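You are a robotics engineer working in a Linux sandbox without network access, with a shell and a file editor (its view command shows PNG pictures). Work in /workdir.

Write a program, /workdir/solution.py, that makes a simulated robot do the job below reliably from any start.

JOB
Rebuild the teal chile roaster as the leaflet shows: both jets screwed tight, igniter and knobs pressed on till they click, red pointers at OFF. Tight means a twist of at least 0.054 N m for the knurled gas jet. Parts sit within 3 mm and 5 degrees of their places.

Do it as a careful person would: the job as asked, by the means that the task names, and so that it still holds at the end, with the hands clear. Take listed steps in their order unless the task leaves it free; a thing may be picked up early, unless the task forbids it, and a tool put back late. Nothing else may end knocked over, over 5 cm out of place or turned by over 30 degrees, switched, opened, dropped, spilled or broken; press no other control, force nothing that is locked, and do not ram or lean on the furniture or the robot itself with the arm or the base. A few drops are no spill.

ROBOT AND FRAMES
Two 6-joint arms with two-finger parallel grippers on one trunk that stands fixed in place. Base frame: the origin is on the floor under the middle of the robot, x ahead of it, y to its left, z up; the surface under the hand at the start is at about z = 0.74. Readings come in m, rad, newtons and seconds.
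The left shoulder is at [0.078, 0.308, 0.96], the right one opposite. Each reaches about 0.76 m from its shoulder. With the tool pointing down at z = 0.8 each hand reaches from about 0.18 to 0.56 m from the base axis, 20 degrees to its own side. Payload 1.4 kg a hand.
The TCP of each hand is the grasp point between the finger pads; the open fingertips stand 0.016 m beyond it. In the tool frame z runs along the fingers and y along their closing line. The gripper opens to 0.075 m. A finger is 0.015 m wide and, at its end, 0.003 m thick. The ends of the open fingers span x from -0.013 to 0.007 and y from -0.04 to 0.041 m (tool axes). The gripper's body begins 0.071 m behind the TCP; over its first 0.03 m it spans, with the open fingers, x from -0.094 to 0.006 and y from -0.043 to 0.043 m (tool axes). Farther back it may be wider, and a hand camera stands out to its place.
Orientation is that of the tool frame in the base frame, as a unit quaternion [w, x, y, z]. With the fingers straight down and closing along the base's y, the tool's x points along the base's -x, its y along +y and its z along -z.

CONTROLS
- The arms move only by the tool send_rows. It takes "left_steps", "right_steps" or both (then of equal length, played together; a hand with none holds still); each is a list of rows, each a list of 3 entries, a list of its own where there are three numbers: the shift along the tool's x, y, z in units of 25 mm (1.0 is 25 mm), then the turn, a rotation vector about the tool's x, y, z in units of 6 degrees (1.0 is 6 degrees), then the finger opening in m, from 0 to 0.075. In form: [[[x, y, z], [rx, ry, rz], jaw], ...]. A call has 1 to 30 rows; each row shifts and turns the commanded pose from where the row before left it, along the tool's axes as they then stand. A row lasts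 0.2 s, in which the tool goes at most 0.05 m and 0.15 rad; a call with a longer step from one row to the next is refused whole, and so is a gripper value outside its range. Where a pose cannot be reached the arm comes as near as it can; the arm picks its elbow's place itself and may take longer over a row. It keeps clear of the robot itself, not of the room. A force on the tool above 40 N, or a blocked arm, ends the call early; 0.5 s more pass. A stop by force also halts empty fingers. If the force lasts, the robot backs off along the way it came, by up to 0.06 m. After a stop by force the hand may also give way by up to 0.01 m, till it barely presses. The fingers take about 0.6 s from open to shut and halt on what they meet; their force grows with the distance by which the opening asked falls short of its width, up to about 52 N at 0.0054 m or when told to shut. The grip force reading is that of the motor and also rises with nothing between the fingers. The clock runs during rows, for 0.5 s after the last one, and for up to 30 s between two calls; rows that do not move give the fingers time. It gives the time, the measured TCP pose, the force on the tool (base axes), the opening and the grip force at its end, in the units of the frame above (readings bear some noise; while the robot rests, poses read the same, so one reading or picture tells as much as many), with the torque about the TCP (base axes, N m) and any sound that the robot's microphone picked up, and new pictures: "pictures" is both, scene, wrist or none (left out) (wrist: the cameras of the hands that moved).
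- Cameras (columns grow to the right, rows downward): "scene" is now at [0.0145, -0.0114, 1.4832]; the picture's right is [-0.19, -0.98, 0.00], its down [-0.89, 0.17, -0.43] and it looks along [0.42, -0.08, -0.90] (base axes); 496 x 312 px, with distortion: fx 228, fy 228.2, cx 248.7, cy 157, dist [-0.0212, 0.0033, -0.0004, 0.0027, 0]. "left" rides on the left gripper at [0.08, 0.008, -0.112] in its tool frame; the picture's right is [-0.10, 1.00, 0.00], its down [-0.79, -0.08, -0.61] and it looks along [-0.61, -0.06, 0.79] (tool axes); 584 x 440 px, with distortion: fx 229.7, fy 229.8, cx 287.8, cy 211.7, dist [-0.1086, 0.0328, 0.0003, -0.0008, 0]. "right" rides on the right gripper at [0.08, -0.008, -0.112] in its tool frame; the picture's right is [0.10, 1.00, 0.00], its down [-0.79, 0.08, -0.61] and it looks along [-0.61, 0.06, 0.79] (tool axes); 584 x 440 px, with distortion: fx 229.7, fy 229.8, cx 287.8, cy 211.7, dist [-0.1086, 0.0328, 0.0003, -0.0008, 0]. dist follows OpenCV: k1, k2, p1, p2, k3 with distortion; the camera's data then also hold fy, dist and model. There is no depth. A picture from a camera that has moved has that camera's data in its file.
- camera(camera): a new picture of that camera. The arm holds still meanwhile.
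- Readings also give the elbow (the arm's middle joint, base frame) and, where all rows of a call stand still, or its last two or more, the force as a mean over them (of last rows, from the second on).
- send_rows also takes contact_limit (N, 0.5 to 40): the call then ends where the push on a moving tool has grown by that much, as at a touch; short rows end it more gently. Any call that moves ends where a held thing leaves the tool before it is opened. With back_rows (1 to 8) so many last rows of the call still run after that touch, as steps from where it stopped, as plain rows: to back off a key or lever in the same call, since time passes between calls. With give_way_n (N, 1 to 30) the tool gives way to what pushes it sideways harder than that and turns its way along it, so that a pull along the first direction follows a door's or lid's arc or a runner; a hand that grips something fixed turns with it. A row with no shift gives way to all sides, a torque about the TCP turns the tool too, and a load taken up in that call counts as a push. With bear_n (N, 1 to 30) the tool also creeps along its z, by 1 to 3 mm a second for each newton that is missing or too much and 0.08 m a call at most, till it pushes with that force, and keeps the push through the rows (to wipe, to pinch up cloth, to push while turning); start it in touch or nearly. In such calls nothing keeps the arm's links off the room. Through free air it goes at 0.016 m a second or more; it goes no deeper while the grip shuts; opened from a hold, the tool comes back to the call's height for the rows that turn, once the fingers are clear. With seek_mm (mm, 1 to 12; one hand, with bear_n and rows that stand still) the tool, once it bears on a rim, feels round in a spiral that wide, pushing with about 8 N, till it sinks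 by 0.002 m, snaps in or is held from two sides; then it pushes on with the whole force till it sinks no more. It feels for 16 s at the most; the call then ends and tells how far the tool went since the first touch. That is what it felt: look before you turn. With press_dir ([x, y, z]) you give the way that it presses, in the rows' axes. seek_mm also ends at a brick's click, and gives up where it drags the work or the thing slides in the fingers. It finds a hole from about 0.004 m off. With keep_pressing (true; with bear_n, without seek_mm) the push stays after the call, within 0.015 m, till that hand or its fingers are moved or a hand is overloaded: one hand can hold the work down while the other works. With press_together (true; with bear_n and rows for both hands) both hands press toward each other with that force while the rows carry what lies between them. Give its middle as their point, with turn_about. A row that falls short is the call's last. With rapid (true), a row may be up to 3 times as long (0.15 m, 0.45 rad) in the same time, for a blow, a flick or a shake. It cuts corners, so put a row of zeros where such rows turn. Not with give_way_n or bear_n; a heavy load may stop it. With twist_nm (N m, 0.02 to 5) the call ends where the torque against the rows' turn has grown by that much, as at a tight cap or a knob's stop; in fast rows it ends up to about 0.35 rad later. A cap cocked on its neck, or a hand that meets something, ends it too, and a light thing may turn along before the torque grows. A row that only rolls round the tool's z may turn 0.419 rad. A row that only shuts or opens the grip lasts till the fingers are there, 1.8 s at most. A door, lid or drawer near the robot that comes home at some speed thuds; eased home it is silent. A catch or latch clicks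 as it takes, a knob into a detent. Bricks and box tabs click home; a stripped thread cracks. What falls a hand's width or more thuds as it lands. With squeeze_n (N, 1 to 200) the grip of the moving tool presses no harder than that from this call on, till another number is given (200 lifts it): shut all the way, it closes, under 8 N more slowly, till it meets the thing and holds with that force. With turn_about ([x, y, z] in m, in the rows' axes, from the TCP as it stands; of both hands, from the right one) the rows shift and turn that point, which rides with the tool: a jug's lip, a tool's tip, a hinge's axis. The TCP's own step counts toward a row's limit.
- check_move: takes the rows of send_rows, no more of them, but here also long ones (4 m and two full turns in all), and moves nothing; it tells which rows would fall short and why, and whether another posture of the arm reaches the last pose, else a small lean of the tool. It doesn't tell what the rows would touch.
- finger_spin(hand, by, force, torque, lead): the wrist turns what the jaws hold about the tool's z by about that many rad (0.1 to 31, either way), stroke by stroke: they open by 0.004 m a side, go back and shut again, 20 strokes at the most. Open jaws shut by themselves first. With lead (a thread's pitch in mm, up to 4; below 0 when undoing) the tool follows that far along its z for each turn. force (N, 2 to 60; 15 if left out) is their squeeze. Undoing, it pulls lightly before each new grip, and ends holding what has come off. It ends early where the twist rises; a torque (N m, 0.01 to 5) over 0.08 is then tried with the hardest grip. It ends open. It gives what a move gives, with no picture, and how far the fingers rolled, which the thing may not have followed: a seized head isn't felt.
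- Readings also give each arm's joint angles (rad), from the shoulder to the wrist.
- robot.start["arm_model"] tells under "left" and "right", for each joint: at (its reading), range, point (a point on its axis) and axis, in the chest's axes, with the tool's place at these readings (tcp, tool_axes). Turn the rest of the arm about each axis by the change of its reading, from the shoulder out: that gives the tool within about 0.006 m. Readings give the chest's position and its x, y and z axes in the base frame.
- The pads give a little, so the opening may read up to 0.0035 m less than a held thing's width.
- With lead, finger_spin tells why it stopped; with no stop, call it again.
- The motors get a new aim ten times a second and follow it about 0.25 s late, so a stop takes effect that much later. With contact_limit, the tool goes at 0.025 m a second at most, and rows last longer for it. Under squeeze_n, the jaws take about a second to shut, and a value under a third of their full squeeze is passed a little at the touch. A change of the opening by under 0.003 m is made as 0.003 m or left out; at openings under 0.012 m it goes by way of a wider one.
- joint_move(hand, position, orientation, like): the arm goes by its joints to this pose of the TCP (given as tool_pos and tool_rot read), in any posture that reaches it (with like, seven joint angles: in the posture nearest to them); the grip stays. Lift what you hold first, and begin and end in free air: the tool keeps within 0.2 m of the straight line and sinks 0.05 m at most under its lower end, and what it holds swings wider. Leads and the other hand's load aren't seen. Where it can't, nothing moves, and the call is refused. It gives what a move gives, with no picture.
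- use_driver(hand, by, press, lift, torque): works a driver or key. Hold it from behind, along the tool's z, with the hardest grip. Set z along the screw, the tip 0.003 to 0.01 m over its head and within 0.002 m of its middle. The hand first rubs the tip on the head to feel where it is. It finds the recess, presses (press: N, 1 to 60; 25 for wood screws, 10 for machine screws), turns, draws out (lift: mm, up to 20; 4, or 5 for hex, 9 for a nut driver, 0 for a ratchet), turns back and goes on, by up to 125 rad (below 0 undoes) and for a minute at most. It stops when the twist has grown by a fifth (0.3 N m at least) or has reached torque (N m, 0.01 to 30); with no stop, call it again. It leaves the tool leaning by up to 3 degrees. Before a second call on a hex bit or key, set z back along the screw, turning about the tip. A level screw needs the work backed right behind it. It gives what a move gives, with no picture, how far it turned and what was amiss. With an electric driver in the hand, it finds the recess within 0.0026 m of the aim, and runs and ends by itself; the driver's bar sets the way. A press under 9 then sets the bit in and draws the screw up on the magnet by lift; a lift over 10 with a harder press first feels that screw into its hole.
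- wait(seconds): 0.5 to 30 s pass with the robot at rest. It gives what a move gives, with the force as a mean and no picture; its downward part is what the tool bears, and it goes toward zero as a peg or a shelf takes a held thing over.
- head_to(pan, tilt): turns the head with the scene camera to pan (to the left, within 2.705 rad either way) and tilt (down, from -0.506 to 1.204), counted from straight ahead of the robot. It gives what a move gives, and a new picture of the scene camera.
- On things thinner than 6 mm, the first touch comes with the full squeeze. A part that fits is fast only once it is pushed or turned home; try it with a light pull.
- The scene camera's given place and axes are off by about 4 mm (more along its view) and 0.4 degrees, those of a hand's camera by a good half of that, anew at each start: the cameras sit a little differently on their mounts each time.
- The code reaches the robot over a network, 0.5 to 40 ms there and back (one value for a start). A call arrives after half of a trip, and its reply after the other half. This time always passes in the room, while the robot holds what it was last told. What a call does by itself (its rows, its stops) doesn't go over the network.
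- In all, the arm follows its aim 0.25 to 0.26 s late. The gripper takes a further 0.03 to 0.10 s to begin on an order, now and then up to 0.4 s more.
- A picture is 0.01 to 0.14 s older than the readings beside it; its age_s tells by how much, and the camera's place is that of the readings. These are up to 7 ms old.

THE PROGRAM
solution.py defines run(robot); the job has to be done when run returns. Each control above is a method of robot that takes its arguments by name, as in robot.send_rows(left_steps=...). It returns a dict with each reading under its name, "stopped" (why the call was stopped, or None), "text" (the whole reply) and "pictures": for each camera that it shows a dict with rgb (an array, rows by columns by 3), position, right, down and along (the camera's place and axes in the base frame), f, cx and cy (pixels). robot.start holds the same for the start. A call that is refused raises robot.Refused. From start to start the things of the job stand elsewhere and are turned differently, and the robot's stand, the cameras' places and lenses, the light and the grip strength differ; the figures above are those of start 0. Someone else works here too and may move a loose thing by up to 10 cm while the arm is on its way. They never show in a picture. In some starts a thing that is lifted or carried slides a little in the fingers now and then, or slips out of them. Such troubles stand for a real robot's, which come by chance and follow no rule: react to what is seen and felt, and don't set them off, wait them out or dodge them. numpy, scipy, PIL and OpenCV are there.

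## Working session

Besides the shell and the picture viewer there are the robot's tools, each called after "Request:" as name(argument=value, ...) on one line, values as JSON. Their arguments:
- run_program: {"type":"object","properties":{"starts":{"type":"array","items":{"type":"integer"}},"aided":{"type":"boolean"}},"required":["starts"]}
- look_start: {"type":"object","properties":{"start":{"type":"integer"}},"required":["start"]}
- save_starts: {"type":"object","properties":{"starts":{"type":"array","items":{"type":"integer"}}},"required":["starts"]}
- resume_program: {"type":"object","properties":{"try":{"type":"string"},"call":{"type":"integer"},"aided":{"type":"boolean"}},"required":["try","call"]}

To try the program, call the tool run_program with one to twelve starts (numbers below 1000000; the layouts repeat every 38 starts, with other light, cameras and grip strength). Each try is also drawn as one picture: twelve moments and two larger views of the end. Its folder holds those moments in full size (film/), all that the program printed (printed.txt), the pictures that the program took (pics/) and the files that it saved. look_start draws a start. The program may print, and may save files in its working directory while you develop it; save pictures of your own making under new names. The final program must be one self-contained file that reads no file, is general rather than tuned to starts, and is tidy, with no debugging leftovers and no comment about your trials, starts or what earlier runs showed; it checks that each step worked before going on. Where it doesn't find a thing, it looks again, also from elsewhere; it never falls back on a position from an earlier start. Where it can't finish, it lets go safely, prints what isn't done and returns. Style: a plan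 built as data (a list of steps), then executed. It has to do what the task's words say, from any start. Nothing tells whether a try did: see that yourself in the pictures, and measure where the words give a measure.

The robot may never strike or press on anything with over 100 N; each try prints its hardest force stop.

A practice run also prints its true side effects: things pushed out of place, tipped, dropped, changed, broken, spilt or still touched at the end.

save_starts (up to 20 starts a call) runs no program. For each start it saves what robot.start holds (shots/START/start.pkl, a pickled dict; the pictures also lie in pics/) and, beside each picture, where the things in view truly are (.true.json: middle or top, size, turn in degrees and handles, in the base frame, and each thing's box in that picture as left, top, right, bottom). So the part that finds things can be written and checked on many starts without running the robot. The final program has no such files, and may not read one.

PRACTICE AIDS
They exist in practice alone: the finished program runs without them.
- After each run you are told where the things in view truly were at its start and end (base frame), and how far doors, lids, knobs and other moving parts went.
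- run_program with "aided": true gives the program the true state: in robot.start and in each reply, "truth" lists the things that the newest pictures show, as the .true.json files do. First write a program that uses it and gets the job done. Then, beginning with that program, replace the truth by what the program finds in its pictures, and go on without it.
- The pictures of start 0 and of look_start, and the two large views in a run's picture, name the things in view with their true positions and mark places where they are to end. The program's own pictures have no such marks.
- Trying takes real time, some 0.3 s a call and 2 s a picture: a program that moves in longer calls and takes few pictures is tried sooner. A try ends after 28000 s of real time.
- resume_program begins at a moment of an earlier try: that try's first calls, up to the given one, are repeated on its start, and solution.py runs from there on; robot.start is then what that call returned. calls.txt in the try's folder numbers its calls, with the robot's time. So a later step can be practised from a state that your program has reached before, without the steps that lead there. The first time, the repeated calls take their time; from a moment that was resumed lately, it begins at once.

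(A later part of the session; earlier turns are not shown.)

```bash
cd /workdir; cat src/70_arm.py src/80_bench.py
```

```text
# ------------------------------------------------------------------ an arm

TRAVEL_HEIGHT = 845.0    # nothing of the hand or its load goes lower between two places
EASY_BEND = 0.85         # an elbow that is bent less reads badly and may stall
TRUNK = (170, 860)       # the hand is kept ahead of this x or above this z
DITHER = np.outer([1, -0.85, 0.7, -0.55, 0.4, -0.25, 0.1, 0], [12, 16, -16, 16, 16, 16]) / 1000


class Arm:
    """Moves one arm between true poses, through its joint angles."""

    def __init__(self, robot, side, calibration):
        self.robot, self.side, self.calibration = robot, side, calibration
        self.take(robot.start)
        self.mount = inv(forward(side, self.q)[0]) @ camera_pose(robot.start["pictures"][side])
        self.lens_shift = np.zeros(3)
        self.command = self.q     # the joint angles last asked for
        self.bias = np.zeros(6)   # by how much they lead the readings at rest
        self.jaw = 75.0           # the opening asked for
        self.load = None          # the part in the hand
        self.hold = None          # the grip that holds it
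        self.held = np.eye(4)     # its pose in the tool frame
        self.weight = 0.0         # how much of it the arm bears
        self.adrift = False       # whether rows fell short, which leaves the command unknown
        self.clicks = 0

    def take(self, reply):
        read = frame(1000 * np.array(reply[self.side + "_tool_pos"]))
        w, x, y, z = reply[self.side + "_tool_rot"]
        read[:3, :3] = Rotation.from_quat([x, y, z, w]).as_matrix()
        self.reply, self.q = reply, inverse(self.side, read)
        self.width = 1000 * reply[self.side + "_width"]

    @property
    def pose(self):
        return self.calibration.pose(self.side, self.q)

    def heading(self, point):
        return np.degrees(np.arctan2(*(point - SHOULDER[self.side])[1::-1]))

    def angles(self, poses, least_bend=LOW[2]):
        return self.calibration.angles(self.side, poses, least_bend)

    def strain(self, poses):
        """A cost for each pose that grows near the arm's limits and is infinite beyond them."""
        q = self.angles(poses, 0.0)
        margin = np.minimum(q - LOW, HIGH - q).min(-1)
        bend = np.minimum(q[..., 2], inverse(self.side, poses)[..., 2])
        room = (carry(poses, HAND_CORNERS)[..., ::2] - TRUNK).max(-1).min(-1)
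        cost = (100 * np.maximum(0, 1.05 - bend) ** 2 + 300 * np.maximum(0, 0.22 - margin) ** 2
                + 0.1 * np.maximum(0, 25 - room) ** 2 + 20 * np.maximum(0, -2.0 - q[..., 1]))
        return np.where((margin > 0.03) & (bend > LOW[2]) & (room > 5), cost, np.inf)

    def aim(self, pose, force=(0, 0, 0), least_bend=LOW[2]):
        """The joint angles to ask for, for the hand to carry its load at a pose and push so."""
        q = np.clip(self.angles(pose, least_bend), LOW, HIGH)
        lift = np.array([0, 0, self.weight])
        wrench = np.r_[lift + force, np.cross(pose[:3, :3] @ self.held[:3, 3], lift)]
        return q + self.bias + forward(self.side, q)[1].T @ wrench / STIFFNESS

    def play(self, path, **options):
        """Send one row for each set of joint angles."""
        path = np.clip(path, LOW - 0.03, HIGH + 0.01)
        for piece in np.split(path, range(30, len(path), 30)):
            poses = np.array([forward(self.side, q)[0] for q in (self.command, *piece)])
            steps = inv(poses[:-1]) @ poses[1:]
            turns = Rotation.from_matrix(steps[:, :3, :3]).as_rotvec(degrees=True)
            rows = [[shift.tolist(), turn.tolist(), self.jaw / 1000]
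                    for shift, turn in zip(steps[:, :3, 3] / 25, turns / 6)]
            self.take(self.robot.send_rows(**{self.side + "_steps": rows}, **options))
            self.command = self.q if self.reply["stopped"] else piece[-1]
            self.clicks += any(sound in self.reply["text"] for sound in ("snap", "click"))
            self.adrift |= "out of reach" in self.reply["text"]
            if why := self.reply["stopped"]:
                raise (Blocked if "blocked" in why else Trouble)(f"the {self.side} arm stopped: {why}")
        if self.adrift:
            self.anchor()

    def anchor(self):
        """Command the pose where the hand is."""
        position, orientation, like = (self.reply[f"{self.side}_{name}"]
                                       for name in ("tool_pos", "tool_rot", "joint angles"))
        self.command = self.q
        with suppress(self.robot.Refused):
            self.take(self.robot.joint_move(hand=self.side, position=position, orientation=orientation, like=like))
            self.adrift = False

    def paced(self, path, pace):
        """Rows through these joint angles at up to so many mm a row, easing in and out."""
        path = np.array([self.command, *path])
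        poses = [forward(self.side, q)[0] for q in path]
        steps = np.array([twist(b, a) for a, b in zip(poses, poses[1:])])
        costs = np.max([norm(steps[:, :3]), 320 * norm(steps[:, 3:]),
                        250 * abs(np.diff(path, axis=0)).max(1)], 0) / pace
        marks = np.r_[0, np.cumsum(costs + 1e-6)]
        count = int(np.ceil(marks[-1])) + 2
        speeds = np.minimum(1, np.minimum(np.arange(count), np.arange(count)[::-1]) * 0.4 + 0.3)
        times = np.cumsum(speeds) / speeds.sum() * marks[-1]
        return np.transpose([np.interp(times, marks, joint) for joint in path.T])

    def follow(self, path, pace=40.0):
        self.play(self.paced(path, pace))

    def straight(self, start, end):
        """Joint angles along a line. Where it rises, the elbow is not stretched further."""
        lower = min(start, end, key=lambda pose: pose[2, 3])
        upright = norm(twist(end, start)[:2]) < 3
        least_bend = min(EASY_BEND, self.angles(lower)[2] - 0.15) if upright else 0
        step = twist(end, start)
        count = int(max(norm(step[:3]) / 15, norm(step[3:]) / 0.06)) + 1
        return [self.aim(nudge(start, step * k / count), least_bend=max(LOW[2], least_bend))
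                for k in range(1, count + 1)]

    def line(self, pose, pace=25.0):
        self.follow(self.straight(self.pose, pose), pace)

    def outline(self):
        """Points on the hand and its load, in the tool frame."""
        load = [carry(self.held, self.load.kind.surface)] if self.load else []
        return np.vstack([*hand_points(round(self.width)), *load])

    def airspace(self):
        """A shape over the wrist and forearm, which the other hand has to keep out of."""
        elbow = 1000 * np.array(self.reply[self.side + "_elbow"])
        corners = np.vstack([carry(self.pose, HAND_BODY[1].corners), circle(elbow, 40, 30)[:, :3]])
        return [Hull(FINGER, np.vstack([corners, corners + (0, 0, 500)]))]

    def travel(self, pose, relief):
        """Go straight up, across above everything on the way, and straight down to the pose."""
        points, floor = self.outline(), TRAVEL_HEIGHT

        def aloft(T):
            return raised(T, max(0, floor - carry(T, points)[:, 2].min()))

        def eased(T):
            return self.calibration.pose(self.side, self.angles(aloft(T), EASY_BEND))

        for floor in np.arange(floor, 1000, 12):
            q0, q1 = self.angles(eased(self.pose)), self.angles(eased(pose))
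            across = np.array([eased(self.calibration.pose(self.side, q))
                               for q in np.linspace(q0, q1, int(abs(q1 - q0).max() / 0.05) + 2)])
            if relief.clearance(across, points, 22).min() > 20:
                break
        self.follow(self.straight(self.pose, aloft(self.pose)) + [self.aim(T) for T in across]
                    + self.straight(aloft(pose), pose))

    def settle(self, pose, within=0.6, tries=4, point=(0, 0, 0)):
        """Shake the joints' friction off and correct until a point of the hand is in place."""
        for k in range(tries):
            self.play(self.aim(pose) + DITHER if k else
                      [*self.paced([self.aim(pose)], 20)[:-1], *self.aim(pose) + DITHER])
            lag = np.clip(self.angles(pose), LOW, HIGH) - self.q
            self.bias = np.clip(self.bias + (0.5 if k else 0.8) * lag, -0.08, 0.08)
            error = carry(pose, point) - carry(self.pose, point)
            if norm(error[:2]) < within and abs(error[2]) < 2 * within:
                break

    def relax(self):
        """Stop pushing and carrying, so that the arm does not spring when it lets go."""
        self.weight = 0.0
        self.follow([self.q + self.bias], 20)

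    def grip(self, opening, **options):
        self.jaw = float(np.clip(opening, 0, 75))
        self.play([self.command], **options)

    def shoot(self, bodies):
        picture = self.robot.camera(camera=self.side)["pictures"][self.side]
        self.q = inverse(self.side, camera_pose(picture) @ inv(self.mount))
        self.calibration.moved_to(self.side, self.q)
        shot = Shot(picture, None)
        self.locate(shot, bodies)
        return shot

    def locate(self, shot, bodies):
        """Give a shot the camera's pose and the bodies in view, as they are known by now."""
        hand = self.pose
        shot.pose = hand @ frame(self.lens_shift) @ self.mount
        shot.bodies = [(hand_shape(round(self.width)), hand), *bodies]

    def spread_at(self, point):
        """The covariance with which the camera tells the pose of a thing at this point."""
        return self.calibration.spread(self.calibration.sensitivity(self.side, self.q, point))


# --------------------------------------------------------------- the bench

TABLE_PLACES = grid((490, 0), (330, 570), 3).reshape(-1, 3)
VIEW_ATTITUDES = np.array([hand_pose((0, 0, 0), yaw, lean) @ at(0, 0, 0, roll)
                           for yaw in range(-75, 76, 25) for lean in range(0, 61, 5)
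                           for roll in range(-90, 91, 30)])


class Bench:
    """Both arms, and what their cameras have told about the things on the table."""

    def __init__(self, robot):
        self.robot, self.calibration = robot, Calibration()
        self.arms = [Arm(robot, side, self.calibration) for side in SHOULDER]
        self.loose = []     # parts that lie about
        self.fitted = []    # steps whose parts sit on their seats
        self.last_place = {}    # where each kind of part was last known to be
        self.surveyed = False    # whether the roaster has been looked for since it was last seen

    @property
    def roaster(self):
        return self.calibration.place(ROASTER)

    @property
    def carrier(self):
        """The arm that holds a part, if any does."""
        return next((arm for arm in self.arms if arm.load), None)

    def fixtures(self, without=None):
        return ([(landmark.shape, self.calibration.place(landmark)) for landmark in LANDMARKS]
                + [(step.kind.shape, self.roaster @ step.seat) for step in self.fitted
                   if step is not without])

    def bodies(self, without=None):
        poses = {part: part.pose for part in self.loose}
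        poses.update({arm.load: arm.pose @ arm.held for arm in self.arms if arm.load})
        return self.fixtures(without) + [(part.kind.shape, pose) for part, pose in poses.items()
                                         if part is not without]

    def around(self, arm, without=None):
        """What lies in an arm's view or way. That includes the other hand while it holds something."""
        return self.bodies(without) + self.busy_hand(self.other(arm))

    def busy_hand(self, arm):
        return [(hand_shape(round(arm.width)), arm.pose), (CAMERA_BODY, arm.pose)] if arm.load else []

    def relief(self, without=None, arm=None):
        bodies = self.around(arm, arm.load) if arm else self.bodies(without)
        if arm and self.other(arm).load:
            bodies.append((self.other(arm).airspace(), np.eye(4)))
        return Relief([*bodies, (KEEP_OUT, self.calibration.place(BOARD))])

    def free_seats(self, kind):
        return [self.roaster @ step.seat for step in PLAN
                if step.kind is kind and step not in self.fitted]

    def homes(self, kind):
        return [self.calibration.place(STAND) @ home for home in kind.homes]

    def other(self, arm):
        return self.arms[arm is self.arms[0]]

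    def nearer_arm(self, point):
        return min(self.arms, key=lambda arm: norm(point - SHOULDER[arm.side]))

    # Moving the cameras

    def park(self, arm):
        sign = np.sign(SHOULDER[arm.side][1])
        pose = hand_pose((250, 450 * sign, 960), 40 * sign, 10)
        if norm(arm.pose[:3, 3] - pose[:3, 3]) > 60:
            arm.travel(pose, self.relief(arm=arm))

    def move(self, arm, pose):
        """Bring an arm to a pose. The other one makes way, unless it holds something to be seen."""
        if not self.other(arm).load:
            self.park(self.other(arm))
        arm.travel(pose, self.relief(arm=arm))

    def viewpoint(self, arm, point, distance, direction):
        """A pose from which the hand camera sees a point past the fingers, about so."""
        attitudes = at(0, 0, 0, arm.heading(point)) @ VIEW_ATTITUDES
        sights = attitudes[:, :3, :3] @ (-0.27, 0, 0.96)
        slant = np.degrees(np.arccos(np.clip(sights @ direction / norm(direction), -1, 1)))
        slant += 60 * (cast(self.busy_hand(self.other(arm)), point, -sights)[1] == FINGER)
        relief, points, options = self.relief(arm=arm), arm.outline(), []
        for back in (0, 30, 60, 120):
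            poses = attitudes.copy()
            poses[:, :3, 3] = point - (distance + back) * sights - poses[:, :3, :3] @ arm.mount[:3, 3]
            cost = slant + 0.15 * back + 3 * arm.strain(poses) + 3 * norm(arm.angles(poses) - arm.q)
            cost[relief.clearance(poses, points, 22) < 20] = np.inf
            options.append((cost.min(), poses[cost.argmin()]))
        cost, pose = min(options, key=lambda option: option[0])
        if cost == np.inf:
            raise Unseen("no view of the place can be reached")
        return pose

    def look(self, arm, point, distance, direction=(0, 0, -1)):
        if not arm.load:
            arm.jaw = 75.0
        self.move(arm, self.viewpoint(arm, point, distance, np.array(direction)))
        arm.play([arm.command])
        return self.shoot(arm)

    def shoot(self, arm):
        """Take a picture and correct the calibration by the landmarks in it."""
        shot = arm.shoot(self.around(arm))
        shot.landmarks = [landmark for landmark in LANDMARKS if self.sight(arm, shot, landmark)]
        self.surveyed &= ROASTER not in shot.landmarks
        return shot

    # Landmarks

    def sight(self, arm, shot, landmark, reach=0):
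        """Measure a landmark where it is expected, or up to so far from there."""
        calibration = self.calibration
        calibration.doubt(landmark, 0.15, 0.04)
        expected = calibration.place(landmark)
        H = calibration.sensitivity(arm.side, arm.q, expected[:3, 3], landmark)
        doubt = calibration.spread(H)
        try:
            fits = [fit_edges(shot, landmark, expected, 4 * doubt, (6, 4, 2, 2))]
            if fits[0].score < 0.65:
                fits += [fit_edges(shot, landmark, expected, 4 * doubt, (16, 12, 8, 6, 4, 2, 2))]
            if reach and fits[-1].score < 0.55:
                fits += [fit_edges(shot, landmark, guess, 4 * doubt + spread(10, 1, 0.2, 3),
                                   (10, 8, 6, 4, 3, 2, 2))
                         for guess in landmark.candidates(shot, expected, reach, reach / 10,
                                                          range(-9, 10, 3), 5)]
        except Unseen:
            return False
        fit = max(fits, key=lambda fit: fit.score)
        seen = twist(fit.pose, expected)
        surprise = seen @ inv(doubt) @ seen
        note("sight " + landmark.name, shot, landmark, fit, seen, surprise)
        if fit.score < 0.42 or fit.count < 60 or (surprise > 30 and fit.score < 0.55):
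            return False
        if surprise > 30:
            calibration.doubt(landmark, norm(seen[:2]), abs(np.degrees(seen[5])))
        calibration.update(H, seen, fit.information / (4 if landmark is ROASTER else 16))
        arm.locate(shot, self.around(arm))
        return True

    def survey_roaster(self, arm):
        for distance, direction in ((240, (0, 0, -1)), (320, (0, 0, -1)), (220, (1, 0, -2))):
            shot = self.look(arm, carry(self.roaster, (-30, 0, 0)), distance, direction)
            if ROASTER in shot.landmarks or self.sight(arm, shot, ROASTER, 55):
                self.surveyed = True
                return
        self.find_landmarks()
        raise Trouble("the roaster was not where it had been")

    def find_landmarks(self):
        """Find the roaster, the board and the stand with the head's camera."""
        for arm in self.arms:
            self.park(arm)
        missing = list(LANDMARKS)
        for pan, tilt in ((0, 0.95), (0.35, 0.85), (-0.35, 0.85)):
            picture = self.robot.head_to(pan=pan, tilt=tilt)["pictures"]["scene"]
            shot = Shot(picture, camera_pose(picture))
            for landmark in list(missing):
                fit = overview(shot, landmark)
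                note("overview " + landmark.name, shot, landmark, fit)
                if fit.score > 0.35:
                    self.calibration.put(landmark, fit.pose, 8, 1.5)
                    missing.remove(landmark)
            if not missing:
                return
        raise Trouble(f"the {missing[0].name} is not in sight")

    def place_lens(self, arm):
        """Measure where the hand camera sits, by its own fingers over the bare table."""
        sign = np.sign(SHOULDER[arm.side][1])
        for y in (300, 360, 240):
            self.move(arm, hand_pose((260, y * sign, 910), -90 * sign))
            shot, hand = arm.shoot([]), arm.pose
            fit = fit_edges(shot, Fingers(arm.width), hand, spread(3, 3, 0.01, 0.01), (10, 6, 4, 2, 2))
            note("fingers", shot, None, fit, (inv(fit.pose) @ hand)[:3, 3])
            if fit.score > 0.55:
                arm.lens_shift += (inv(fit.pose) @ hand)[:3, 3]
                return
        raise Trouble(f"the {arm.side} fingers can't be made out")

    # Parts

    def rest(self, kind, pose):
        """The pose in which a part would lie about here, and whether it would lie level."""
        seats = [seat for seat in self.free_seats(kind) if abs(seat[2, 3] - pose[2, 3]) < 3]
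        for home in self.homes(kind) + seats:
            if norm(home[:2, 3] - pose[:2, 3]) < 6 and pose[2, 2] > 0.98:
                return at(*pose[:2, 3], home[2, 3], yaw_of(pose)), True
        if (rest := kind.rest_like(pose)) is not None:
            ground, placed, under = Relief(self.fixtures()), pose @ inv(rest), carry(rest, kind.surface)
            high = ground.height(carry(placed, under[under[:, 2] < 2])).max()
            if abs(high - placed[2, 3]) < 5 and ground.height(circle(placed[:3, 3], 4, 3)).min() > high - 1:
                return at(*placed[:2, 3], high, yaw_of(placed)) @ rest, True
        return pose, False

    def examine(self, arm, shot, kind, pose):
        """Fit a part to a picture, starting from about this pose."""
        def fit(pose, reaches):
            pose, level = self.rest(kind, pose)
            doubt = spread(6, 0.5, 0.5, 8) if level else spread(6, 3, 8, 8)
            return fit_edges(shot, kind, pose, doubt + arm.spread_at(pose[:3, 3]), reaches)

        return fit(kind.best_turn(shot, fit(pose, (9, 6, 4, 3, 2)).pose)[0], (3, 2, 2))

    def remeasure(self, arm, shot, part):
        """Fit a known part anew, or forget it if the picture does not show it there."""
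        fit = best_nearby(lambda pose: self.examine(arm, shot, part.kind, pose), part.pose)
        note("again " + part.kind.name, shot, part.kind, fit)
        if fit.score > 0.45:
            part.pose = self.rest(part.kind, fit.pose)[0]
        else:
            self.forget(part)
        return fit

    def forget(self, part):
        self.loose.remove(part)
        self.last_place[part.kind] = part.pose[:3, 3]

    def missing(self, kind):
        there = self.loose + self.fitted + [arm.load for arm in self.arms if arm.load]
        return kind.count - sum(thing.kind is kind for thing in there)

    def take_stock(self, arm, shot):
        """Measure the known parts in a picture anew, and look for those that are missing."""
        shot.blank(self.fixtures())
        for part in [part for part in self.loose if part.kind.in_view(shot, part.pose, 20)]:
            self.remeasure(arm, shot, part)
        arm.locate(shot, self.bodies())
        shot.blank(self.bodies())
        for kind in KINDS:
            seats = [seat @ at(0, 0, 0, turn) for seat in self.free_seats(kind) for turn in kind.spare_turns]
            self.admit(arm, shot, kind, self.homes(kind) + seats)
            if self.missing(kind):
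                places = self.open_places(shot)
                self.admit(arm, shot, kind, [guess for rest in kind.rests for guess in
                                             kind.guesses(shot, headings(rest, ROUND, 15), places, 4)])

    def open_places(self, shot):
        """Places in a picture where no known part lies."""
        places = TABLE_PLACES.copy()
        places[:, 2] = Relief(self.fixtures()).height(places)
        places = places[(self.relief().height(places) == places[:, 2]) & (norm(places - shot.eye) < 420)]
        return places[shot.inside(shot.project(places))]

    def admit(self, arm, shot, kind, guesses):
        """Take on the missing parts that a picture shows near these guesses, the clearest first."""
        def evidence(fit):
            return fit.score + kind.likeness(shot, fit.pose)[0]

        fits = [self.examine(arm, shot, kind, kind.best_turn(shot, guess)[0]) for guess in guesses
                if self.missing(kind) and kind.in_view(shot, guess)]
        for fit in sorted(fits, key=evidence, reverse=True):
            note("stock " + kind.name, shot, kind, fit, evidence(fit))
            new = all(norm((part.pose - fit.pose)[:3, 3]) > 10 for part in self.loose if part.kind is kind)
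            clear = fit.score > 0.45 and evidence(fit) > kind.enough and kind.best_turn(shot, fit.pose)[1]
            if new and clear and self.missing(kind):
                self.loose.append(Part(kind, self.rest(kind, fit.pose)[0]))
                arm.locate(shot, self.bodies())
                shot.blank([(kind.shape, fit.pose)])

    def survey_parts(self):
        for landmark, x in ((STAND, -20), (STAND, 160), (BOARD, -110), (BOARD, 70)):
            point = carry(self.calibration.place(landmark), (x, 0, 10))
            arm = self.nearer_arm(point)
            self.take_stock(arm, self.look(arm, point, 260))

    def search(self, kind):
        """The loose parts of a kind. If none is known, look over the table, nearest places first."""
        near = self.last_place.get(kind, self.roaster[:3, 3])
        points = grid((460, 0), (220, 420), (220, 210)).reshape(-1, 3) + (0, 0, TABLE + 20)
        points = [near, *sorted(points, key=lambda point: norm(point - near))]
        while not (parts := [part for part in self.loose if part.kind is kind]):
            if not points:
                raise Trouble(f"no {kind.name} is to be found")
            arm = self.nearer_arm(points[0])
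            self.take_stock(arm, self.look(arm, points.pop(0), 260))
        return parts

    def inspect(self, arm, kind, pose):
        """Measure a part on the roaster from two sides. Gives its pose there, if it was seen."""
        doubt, seen = spread(3, 3, 4, 5), False
        for side in (-1, 1):
            middle = carry(self.roaster @ pose, kind.surface.mean(0))
            shot = self.look(arm, middle, 150 + kind.radius, (0.3, 0.8 * side, -1))
            guess = self.roaster @ pose
            fit = best_nearby(lambda start: fit_edges(shot, kind, guess, doubt, (8, 5, 3, 2, 2), start), guess)
            note("inspect " + kind.name, shot, kind, fit)
            if fit.score > 0.4:
                pose, seen = inv(self.roaster) @ fit.pose, True
                doubt = inv(inv(doubt) + fit.information / 4) + spread(0.4, 0.4, 0.4, 0.4)
        return pose if seen else None


def best_nearby(fit_from, pose):
    """The fit from a pose or, if that one is poor, from a little to the side if that is better."""
    fit = fit_from(pose)
    if fit.score > 0.7:
        return fit
    others = [fit_from(at(*shift, 0) @ pose) for shift in ((5, 0), (-5, 0), (0, 5), (0, -5))]
    return max([fit, *others], key=lambda other: other.score + 0.05 * (other is fit))


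def overview(shot, landmark):
    """The best fit of a landmark anywhere in a picture of the whole table."""
    fits = [Fit(None, 0.0, 0, None)]
    for yaw in (0, 180) if landmark is ROASTER else (0,):
        middle = at(520, 0, landmark.level, yaw)
        for rough in landmark.candidates(shot, middle, (200, 420), 12, (-5, 5), 2):
            fits += [fit_edges(shot, landmark, guess, spread(10, 2, 0.5, 5), (6, 4, 3, 2, 2))
                     for guess in landmark.candidates(shot, rough, 16, 4, range(-15, 16, 3), 1)]
    return max(fits, key=lambda fit: fit.score)
```

```bash
cd /workdir; cat src/82_route.py src/84_skills.py
```

```text
# ----------------------------------------------------- planning the grasps

EXTRA_MOVE = 25.0    # the cost of setting a part down once more
CRAMPED, HOPELESS = 80.0, 200.0


def hand_costs(arm, poses, opening, relief):
    """What it costs to bring the open hand down to each of these poses."""
    lean = np.degrees(np.arccos(np.clip(-poses[..., 2, 2], -1, 1)))
    gaze = np.degrees(np.arccos(np.clip(poses[..., 2, :3] @ (0.54, 0, -0.84), -1, 1)))
    cost = (arm.strain(poses) + 0.5 * np.minimum(arm.strain(raised(poses, 25)), 100)
            + 0.15 * lean + 0.3 * np.maximum(0, gaze - 80))
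    near = (cost < np.inf) & (lean < 74)
    tips, rest = hand_points(opening)
    for points, margin, room, price in ((tips, 1, 1.5, 100), (tips, 2, 0, 2), (tips, 4, 0, 0.5),
                                        (rest, 4, 3, 30), (rest, 9, 15, 0.5)):
        lack = np.maximum(0, room - relief.clearance(poses[near], points, margin))
        cost[near] += price * np.minimum(lack, 10)
    return np.where(near, cost, np.inf)


class Route:
    """The cheapest way of a part to its seat, if need be with a new grasp on the way."""

    def __init__(self, bench, part, step):
        self.part, self.kind, self.arm = part, part.kind, bench.carrier
        self.relief = bench.relief(without=part)
        self.ways = list(itertools.product(bench.arms, self.kind.grips))
        self.stations = [bench.roaster @ step.seat]
        self.solve()
        if self.cost > EXTRA_MOVE + 10:
            self.stations += self.spare_seats(bench) + self.spare_places(bench)
            self.solve()

    def spare_seats(self, bench):
        others = [other.pose for other in bench.loose if other is not self.part]
        return [seat @ at(0, 0, 0, turn) for seat in bench.free_seats(self.kind)
                if all(norm((seat - pose)[:3, 3]) > 20 for pose in others)
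                for turn in self.kind.spare_turns]

    def spare_places(self, bench):
        """Poses on bare table near the robot."""
        radius, rest = self.kind.radius, self.kind.rest_like(self.part.pose)
        places = grid((380, 0), (160, 420), 20).reshape(-1, 3) + (0, 0, TABLE)
        places = places[(self.relief.height(places, radius + 25) == TABLE) & (places[:, 0] > 180 + radius)]
        if len(places) == 0 or rest is None:
            return []
        crowding = sum(self.relief.height(places, radius + more) > TABLE for more in (50, 80))
        merit = -abs(places[:, 0] - 300) - abs(abs(places[:, 1]) - 200) / 2 - 60 * crowding
        return [frame(places[k]) @ attitude for k in best_apart(places, merit, 120, 5)
                for attitude in headings(rest, self.kind.symmetry, 30)]

    def costs(self, arm, grip, pose, grasps, relief):
        """Rows for the part's equal turns, and columns for the grasps."""
        return grip.risk + hand_costs(arm, pose @ self.kind.turns[:, None] @ grasps, grip.opening, relief)

    def solve(self):
        """Find what it costs to go on from each station, and from that the best next move."""
        tables = [np.array([self.costs(arm, grip, station, grip.poses, self.relief).min(0)
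                            for station in self.stations]) for arm, grip in self.ways]
        onward = np.r_[0, np.full(len(self.stations) - 1, np.inf)]
        for _ in range(4):
            after = [(1.5 * table + onward[:, None]).min(0) for table in tables]
            again = np.min([(table + then).min(1) for table, then in zip(tables, after)], 0)
            onward = np.minimum(onward, again + EXTRA_MOVE)
        if self.arm and self.arm.load:
            self.choose_station(onward)
        else:
            self.choose_grasp(after)

    def choose_grasp(self, after):
        options = []
        for (arm, grip), then in zip(self.ways, after):
            cost = self.costs(arm, grip, self.part.pose, grip.poses, self.relief) + then
            turn, grasp = np.unravel_index(cost.argmin(), cost.shape)
            options.append((cost.min(), arm, grip, self.kind.turns[turn] @ grip.poses[grasp]))
        self.cost, self.arm, self.grip, self.grasp = min(options, key=lambda option: option[0])

    def choose_station(self, onward):
        """Where to set the part down as it now sits in the hand, and at which of its equal turns."""
        cost = np.array([self.costs(self.arm, self.arm.hold, station, inv(self.arm.held)[None], self.relief)
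                         for station in self.stations])[..., 0] * 1.5 + onward[:, None]
        station, turn = np.unravel_index(cost.argmin(), cost.shape)
        self.cost, self.final = cost.min(), station == 0
        self.station = self.stations[station] @ self.kind.turns[turn]


RAKE = Grip(np.array([at(-gap, 0, 7) @ frame(w=(0, np.radians(tilt), 0)) @ pinch((9, 0, 0), yaw, lean)
                      for gap in (3, 5, 7) for tilt in (0, 10) for yaw in (90, 270) for lean in (-15, 0, 15, 30)]),
            0, 18)


def plan_rake(bench, part):
    """Cost, arm, first pose and pull of the best way to roll a lying part to where it can be taken."""
    kind, relief, options = part.kind, bench.relief(without=part), []
    middle = carry(part.pose, kind.shape[0].core().mean(0))
    ground = at(*middle[:2], middle[2] - kind.radius, yaw_of(part.pose @ inv(ALONG_X)))
    for arm, heading in itertools.product(bench.arms, (60, 75, 90, 105, 120, 240, 255, 270, 285, 300)):
        way = (ground @ at(0, 0, 0, heading))[:3, 0]
        starts = np.vstack([ground @ at(x, 0, 0, heading) @ RAKE.poses for x in (-6, 0, 6)])
        lead = np.tile(carry(RAKE.poses, PADS[:3, 3][None])[:, 0, 0], 3)
        first = hand_costs(arm, starts, RAKE.opening, relief) + 3 * lead + 0.1 * abs(heading % 180 - 90)
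        worst = 0
        for length in (8, 13, 20, 30, 42) if first.min() < 2 * HOPELESS else ():
            pull = frame(length * way)
            worst = np.maximum(worst, hand_costs(arm, pull @ starts, RAKE.opening, relief))
            cost = first + worst + min(
                hand_costs(arm, pull @ part.pose @ grip.poses, grip.opening, relief).min() for grip in kind.grips)
            options.append((cost.min() - 0.1 * length, arm, starts[cost.argmin()], pull))
    return min(options, key=lambda option: option[0], default=(np.inf, None, None, None))


# --------------------------------------------------------- moving the parts

HOPS = [(0, 0), (1, 0), (-1, 0), (0, 1), (0, -1), (0, 0),
        (2, 0), (-2, 0), (1, 1), (-1, -1), (1, -1), (-1, 1), (0, 0)]


def clear_height(grip, grasp, top):
    """By how much the fingers have to rise from a grasp to be clear of what they straddle."""
    return top + 9 - carry(grasp, hand_points(grip.opening)[0])[:, 2].min()


def top_of(kind, pose):
    return carry(pose, kind.surface)[:, 2].max()


def hover(bench, arm, grip, pose):
    """Bring the open hand to rest at a pose above a grasp, and take a picture."""
    arm.jaw = grip.opening
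    bench.move(arm, pose)
    arm.settle(pose, tries=1)
    return bench.shoot(arm)


def reach_down(arm, grasp, height):
    """Bring the open hand down to a grasp from that height."""
    if norm((grasp - arm.pose)[:2, 3]) > 2:
        arm.settle(raised(grasp, height), 1.5, 2, PADS[:3, 3])
    arm.line(grasp)
    arm.settle(grasp, 0.8, 3, PADS[:3, 3])
    note("reached", twist(arm.pose, grasp))
    if arm.pose[2, 3] > grasp[2, 3] + 4:
        raise Trouble("something is in the fingers' way")


def close_on(arm, grip, grasp, height):
    """Go down to a grasp and take hold. Gives the pose of the still open hand."""
    reach_down(arm, grasp, height)
    reached = arm.pose
    arm.grip(0, squeeze_n=grip.squeeze)
    note("gripped", arm.width, grip.width, twist(arm.pose, grasp))
    if not grip.fits(arm.width):
        raise Trouble("the fingers did not close on the part")
    return reached


def let_go(arm, grip, height):
    arm.relax()
    arm.grip(grip.opening)
    arm.load = None
    arm.line(raised(arm.pose, height))


def approach(bench, arm, part, grip, grasp):
    """Measure a part anew from above a grasp on it. Gives the hand's pose for it and the height."""
    planned = part.pose @ grasp
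    height = clear_height(grip, planned, top_of(part.kind, part.pose))
    pose = bench.remeasure(arm, hover(bench, arm, grip, raised(planned, height)), part).pose @ grasp
    moved = twist(pose, planned)
    if part not in bench.loose or norm(moved[:3]) > 12 or norm(moved[3:]) > 0.25:
        raise Trouble(f"the {part.kind.name} is not where it was")
    return pose, height


def pick(bench, route):
    arm, part, grip = route.arm, route.part, route.grip
    grasp, height = approach(bench, arm, part, grip, route.grasp)
    reached = close_on(arm, grip, grasp, height)
    # The fingers square the part up between them, but not along their faces.
    offset = twist(inv(reached @ PADS) @ grasp @ PADS, np.eye(4)) * (1, 0, 1, 0, 1, 0)
    bench.forget(part)
    arm.load, arm.hold, arm.weight = part, grip, part.kind.weight
    arm.held = PADS @ nudge(np.eye(4), offset) @ inv(route.grasp @ PADS)
    arm.line(raised(arm.pose, part.kind.lift + 10))


def rake(bench, part):
    """Roll a lying part out into the open, with one fingertip behind it and the other ahead."""
    cost, arm, start, pull = plan_rake(bench, part)
    note("rake", cost, start, pull)
    if cost > 2 * HOPELESS:
        bench.forget(part)
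        raise Trouble(f"no finger gets behind the {part.kind.name}")
    start, height = approach(bench, arm, part, RAKE, inv(part.pose) @ start)
    reach_down(arm, start, height)
    arm.line(pull @ start, 4)
    arm.settle(pull @ start, tries=1)
    part.pose = pull @ part.pose
    arm.line(raised(arm.pose, height + 10))
    bench.remeasure(arm, bench.shoot(arm), part)


def fetch(bench, step):
    """Take up the part for a step that is easiest to bring to its seat, or first set it free."""
    route = min((Route(bench, part, step) for part in bench.search(step.kind)),
                key=lambda route: route.cost)
    note("route", route.cost, route.arm.side, route.part.pose, route.part.pose @ route.grasp)
    if route.cost > CRAMPED and tilt_of(route.part.pose) > 80:
        rake(bench, route.part)
    elif route.cost < HOPELESS:
        pick(bench, route)
    else:
        bench.forget(route.part)
        raise Trouble(f"the {step.kind.name} lies where no hand can take it")


def slack(arm, slides, turns):
    """The covariance of the load's pose, if it may have moved by so much between the pads."""
    lever = np.eye(6)
    lever[:3, 3:] = np.cross(np.eye(3), (arm.held - PADS)[:3, 3]).T
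    lever = np.kron(np.eye(2), arm.pose[:3, :3]) @ lever
    return lever @ np.diag(np.r_[slides, np.radians(turns)] ** 2) @ lever.T


def fit_load(arm, shot, doubt, reaches, enough):
    guess, kind = arm.pose @ arm.held, arm.load.kind
    fit = best_nearby(lambda start: fit_edges(shot, kind, guess, doubt, reaches, start), guess)
    note("load " + kind.name, shot, kind, fit, twist(inv(arm.pose) @ fit.pose, arm.held))
    if fit.score > enough:
        arm.held = inv(arm.pose) @ fit.pose


def watch_load(bench, arm, distance, *fitting):
    """Fit an arm's load to a picture that the other hand takes from the side, if it can."""
    watcher, load = bench.other(arm), arm.pose @ arm.held
    face = load[:3, 1] if arm.load.kind is SUPPORT else np.array([0, 1, 0])
    face = face * np.sign(face @ (0.3, np.sign(SHOULDER[arm.side][1]), 0))
    with suppress(Unseen):
        shot = bench.look(watcher, load[:3, 3], distance, face + (0.2, 0, -0.9))
        if shot.landmarks:
            fit_load(arm, shot, *fitting)
    bench.park(watcher)


def measure_load(bench, arm):
    """Fit the part in the hand. Its own camera sees a support edge on, and little of the screen."""
    shot, kind = bench.shoot(arm), arm.load.kind
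    if not arm.hold.fits(arm.width):
        raise Trouble(f"the {kind.name} is no longer in the hand")
    if kind is SUPPORT:
        watch_load(bench, arm, 240, slack(arm, (3, 0.1, 3), (0.1, 3, 0.1)), (6, 4, 3, 2, 2), 0.5)
    else:
        fit_load(arm, shot, slack(arm, (2, 0.7, 1.2), (1.5, 3, 2)), (9, 6, 4, 3, 2, 2), 0.4)
    if kind is SCREEN and (arm.pose @ arm.held - arm.pose)[1, 3] * np.sign(SHOULDER[arm.side][1]) < -50:
        watch_load(bench, arm, 270, spread(4, 6, 4, 2), (12, 9, 6, 4, 3, 2, 2), 0.4)
    return shot


def lower(arm, pose):
    """Shake the load down while it sinks, and lean on it a little. Gives the height where it stays."""
    def height():
        return (arm.pose @ arm.held - pose @ arm.held)[2, 3]

    for push, low in ((0, 2), (2.5, 0)):
        before = np.inf
        while low < height() < before - 1.5:
            before = height()
            arm.play(arm.aim(raised(pose, max(0, before - 5)), (0, 0, -push)) + 0.6 * DITHER)
        arm.weight = 0.0
    return height()


def put(bench, arm, station):
    """Set the load down at a pose in the roaster's frame. If it rests too high, try around there."""
    def hand(height=0.0, shift=(0, 0)):
        return at(*shift, height) @ bench.roaster @ station @ inv(arm.held)

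    part, kind, depths = arm.load, arm.load.kind, []
    on_roaster = station[2, 3] > -20
    bench.move(arm, hand(kind.lift + 8))
    for hop in HOPS:
        if kind is not SUPPORT or hop == (0, 0):
            arm.settle(hand(kind.lift + 8), tries=1)
            shot = measure_load(bench, arm)
        if on_roaster and ROASTER not in shot.landmarks and not bench.surveyed:
            raise Unseen("the roaster is not where it was")
        ahead = (hand() @ arm.held - shot.pose)[:2, 3]
        shift = kind.play * np.array([ahead, ahead[::-1] * (-1, 1)]).T @ hop / norm(ahead)
        arm.settle(hand(kind.lift, shift), 0.5, 4, arm.held[:3, 3])
        note("poised", bench, arm, station, shift)
        depths.append(lower(arm, hand(0, shift)))
        note("lowered", bench, arm, station, depths[-1])
        if not on_roaster or depths[-1] < max(0.55 * kind.rim, max(depths) - 0.7 * kind.rim):
            break
        arm.weight = kind.weight
        arm.line(hand(kind.lift + 6, shift))
    else:
        raise Trouble(f"the {kind.name} does not go into its seat")
    part.pose = arm.pose @ arm.held
    let_go(arm, arm.hold, clear_height(arm.hold, arm.pose, top_of(kind, part.pose)))
    bench.loose.append(part)
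    return part


def confirm(bench, arm, step, part):
    """Look whether a part sits on its seat, and book it so."""
    pose = bench.inspect(arm, step.kind, inv(bench.roaster) @ part.pose)
    if pose is None:
        bench.forget(part)
        raise Trouble(f"the {step.kind.name} is not on its seat")
    off, turn = (pose - step.seat)[:3, 3], wrap(yaw_of(inv(step.seat) @ pose), step.kind.symmetry)
    note("confirm", off, tilt_of(pose), turn)
    part.pose = bench.roaster @ pose
    if norm(off[:2]) > 2.6 or abs(off[2]) > 3 or tilt_of(pose) > step.kind.lean or (
            abs(turn) > 4.5 and step.kind.symmetry != ROUND):
        raise Trouble(f"the {step.kind.name} does not sit right")
    bench.loose.remove(part)
    bench.fitted.append(step)


def deliver(bench, step):
    """Bring the part in the hand to its seat, or to where a hand can take it better."""
    arm = bench.carrier
    route = Route(bench, arm.load, step)
    note("station", route.cost, route.final, route.station)
    station = route.station if route.cost < 2 * HOPELESS else arm.load.pose
    part = put(bench, arm, inv(bench.roaster) @ station)
    if route.final and station is route.station:
        confirm(bench, arm, step, part)
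    else:
        part.pose = bench.rest(part.kind, part.pose)[0]


# ----------------------------------------------------- fastening the parts

SWING = 109.0    # degrees that the wrist rolls to either side


def take_seated(bench, arm, grip, grasp, top):
    """Take hold of something on the roaster, by a grasp and below a top in the roaster's frame."""
    height = clear_height(grip, grasp, top)
    shot = hover(bench, arm, grip, raised(bench.roaster @ grasp, height))
    if ROASTER not in shot.landmarks and not bench.surveyed:
        raise Unseen("the roaster is not where it was")
    close_on(arm, grip, bench.roaster @ grasp, height)
    return height


def screw(bench, step):
    """Screw a jet down in strokes of the wrist, until it holds against three fresh grips running."""
    def grasp(yaw):
        point = carry(bench.roaster @ step.seat, (0, 0, max(0.5, 3 - turned / 360)))
        return pinch(point, arm.heading(point) + yaw)

    def roll(start, angle):
        """Turn clockwise. Gives the twist in N m, as the motor and the joint's lag tell it."""
        arm.play([arm.aim(grasp(yaw)) for yaw in np.linspace(start, start - angle, angle // 8 + 2)[1:]])
        lag = (arm.command - arm.bias - arm.q)[5]
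        return (arm.reply[arm.side + "_torque"][2] + lag * STIFFNESS[5] / 1000) / 2

    def regrip(yaw):
        """Open, roll back if the wrist is near its limit, and close again."""
        arm.relax()
        arm.grip(grip.opening)
        if yaw < 31 - SWING:
            arm.follow([arm.aim(grasp(back)) for back in np.linspace(yaw, SWING, 20)], 46)
            yaw = SWING
        arm.settle(grasp(yaw), 1.2, 2)
        arm.grip(0, squeeze_n=grip.squeeze)
        if not grip.fits(arm.width):
            raise Trouble("the fingers did not close on the jet")
        return yaw

    grip, turned, holds, last_hold = Grip(None, 13.7, 23, 30), 0, 0, 0
    arm = bench.nearer_arm(carry(bench.roaster, step.seat[:3, 3]))
    take_seated(bench, arm, grip, inv(bench.roaster) @ grasp(-20), top_of(JET, step.seat))
    arm.grip(grip.opening)
    idle, yaw = np.mean([roll(start, 20) for start in (-20, -40, -60)]), -80
    while holds < 3:
        if turned > 1700:
            raise Trouble("the jet does not get tight")
        if yaw < 31 - SWING or (holds and last_hold == turned):
            yaw = regrip(yaw)
        angle = 31 if 45 < turned < 1000 and not holds else 8
        effort = roll(yaw, angle) - idle
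        yaw, turned = yaw - angle, turned + angle
        if effort > 0.1:
            holds, last_hold = holds + 1, turned
        elif turned > last_hold + 32:
            holds = 0
        note("screw", turned, effort, idle, arm.width, twist(arm.pose, grasp(yaw)))
    let_go(arm, grip, 25)


def press(bench, step):
    """Push a part home, harder and harder until it clicks."""
    grip, relief = step.kind.grips[-1], bench.relief(without=step)
    grasps = (step.seat @ step.kind.turns[:, None] @ grip.poses).reshape(-1, 4, 4)
    costs = np.array([hand_costs(arm, bench.roaster @ grasps, grip.opening, relief) for arm in bench.arms])
    side, best = np.unravel_index(costs.argmin(), costs.shape)
    arm = bench.arms[side]
    note("press", costs.min(), arm.side, bench.roaster @ grasps[best])
    height = take_seated(bench, arm, grip, grasps[best], top_of(step.kind, step.seat))
    pose, clicks = arm.pose, arm.clicks
    for force in range(8, 37, 4):
        arm.follow([arm.aim(pose, (0, 0, -force))], 15)
        arm.play([arm.command] * 2)
        note("push", force, twist(arm.pose, pose), arm.clicks - clicks)
        if arm.clicks > clicks:
            return let_go(arm, grip, height)
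    raise Trouble(f"the {step.kind.name} does not click")


# ------------------------------------------------------ sliding the roaster

STRETCH = 12.0    # by so much the arm gives before the roaster follows


def drag(arm, shift):
    """Pull what the hand holds along the table, building up the force that it takes."""
    goal, force = frame(shift) @ arm.pose, 9.0
    for _ in range(14):
        left = (goal - arm.pose)[:3, 3] * (1, 1, 0)
        if left @ shift < 8 * norm(shift):
            break
        way = left / norm(left)
        pose = frame(-way * max(0, norm(left) - 20)) @ goal
        with suppress(Blocked):
            arm.follow([arm.aim(pose, way * force + (0, 0, 6))], 15)
        force = np.clip(force + 0.15 * (pose - arm.pose)[:3, 3] @ way, 0, 17)
    note("drag", arm.pose, twist(arm.pose, goal), force, arm.width)


def towing_grasp(bench, arm):
    """A grasp on a fitting on the roaster's middle line, within reach and with room for the pull."""
    sign = -np.sign(SHOULDER[arm.side][1])
    point, yaw, grip = min([((*SOCKET, 1.0), 45 * sign, Grip(None, 18.8, 33)),
                            ((42.6, 0, 0.5), wrap(yaw_of(bench.roaster), 180) + 90 * sign, Grip(None, 4.8, 19))],
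                           key=lambda hold: abs(carry(bench.roaster, hold[0])[0] - 480))
    grasps = pinches(carry(bench.roaster, point), [yaw], range(0, 50, 3))
    cost = arm.strain(grasps) + arm.strain(raised(grasps, 20)) + 0.5 * tilt_of(grasps)
    if cost.min() == np.inf:
        raise Trouble("the roaster is out of reach")
    return grip, inv(bench.roaster) @ grasps[cost.argmin()]


def bring_roaster(bench):
    """Slide the roaster straight in, to where upright hands can work on it."""
    arm = bench.nearer_arm(bench.roaster[:3, 3])
    lane = carry(bench.roaster, (-32, 0, 0))[1]
    goal = 345 if abs(yaw_of(bench.roaster)) < 90 else 320
    for _ in range(6):
        if bench.roaster[0, 3] < goal + 18:
            return
        grip, grasp = towing_grasp(bench, arm)
        take_seated(bench, arm, grip, grasp, 9)
        start = arm.pose
        try:
            drag(arm, np.array([max(-100, goal - bench.roaster[0, 3]) - STRETCH,
                                np.clip(lane - start[1, 3], -10, 10), 0]))
            arm.relax()
        finally:
            bench.calibration.put(ROASTER, frame((arm.pose - start)[:3, 3]) @ bench.roaster, 6, 3)
        let_go(arm, grip, 35)
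        if ROASTER not in bench.shoot(arm).landmarks:
            bench.survey_roaster(arm)
    raise Trouble("the roaster does not come within reach")
```

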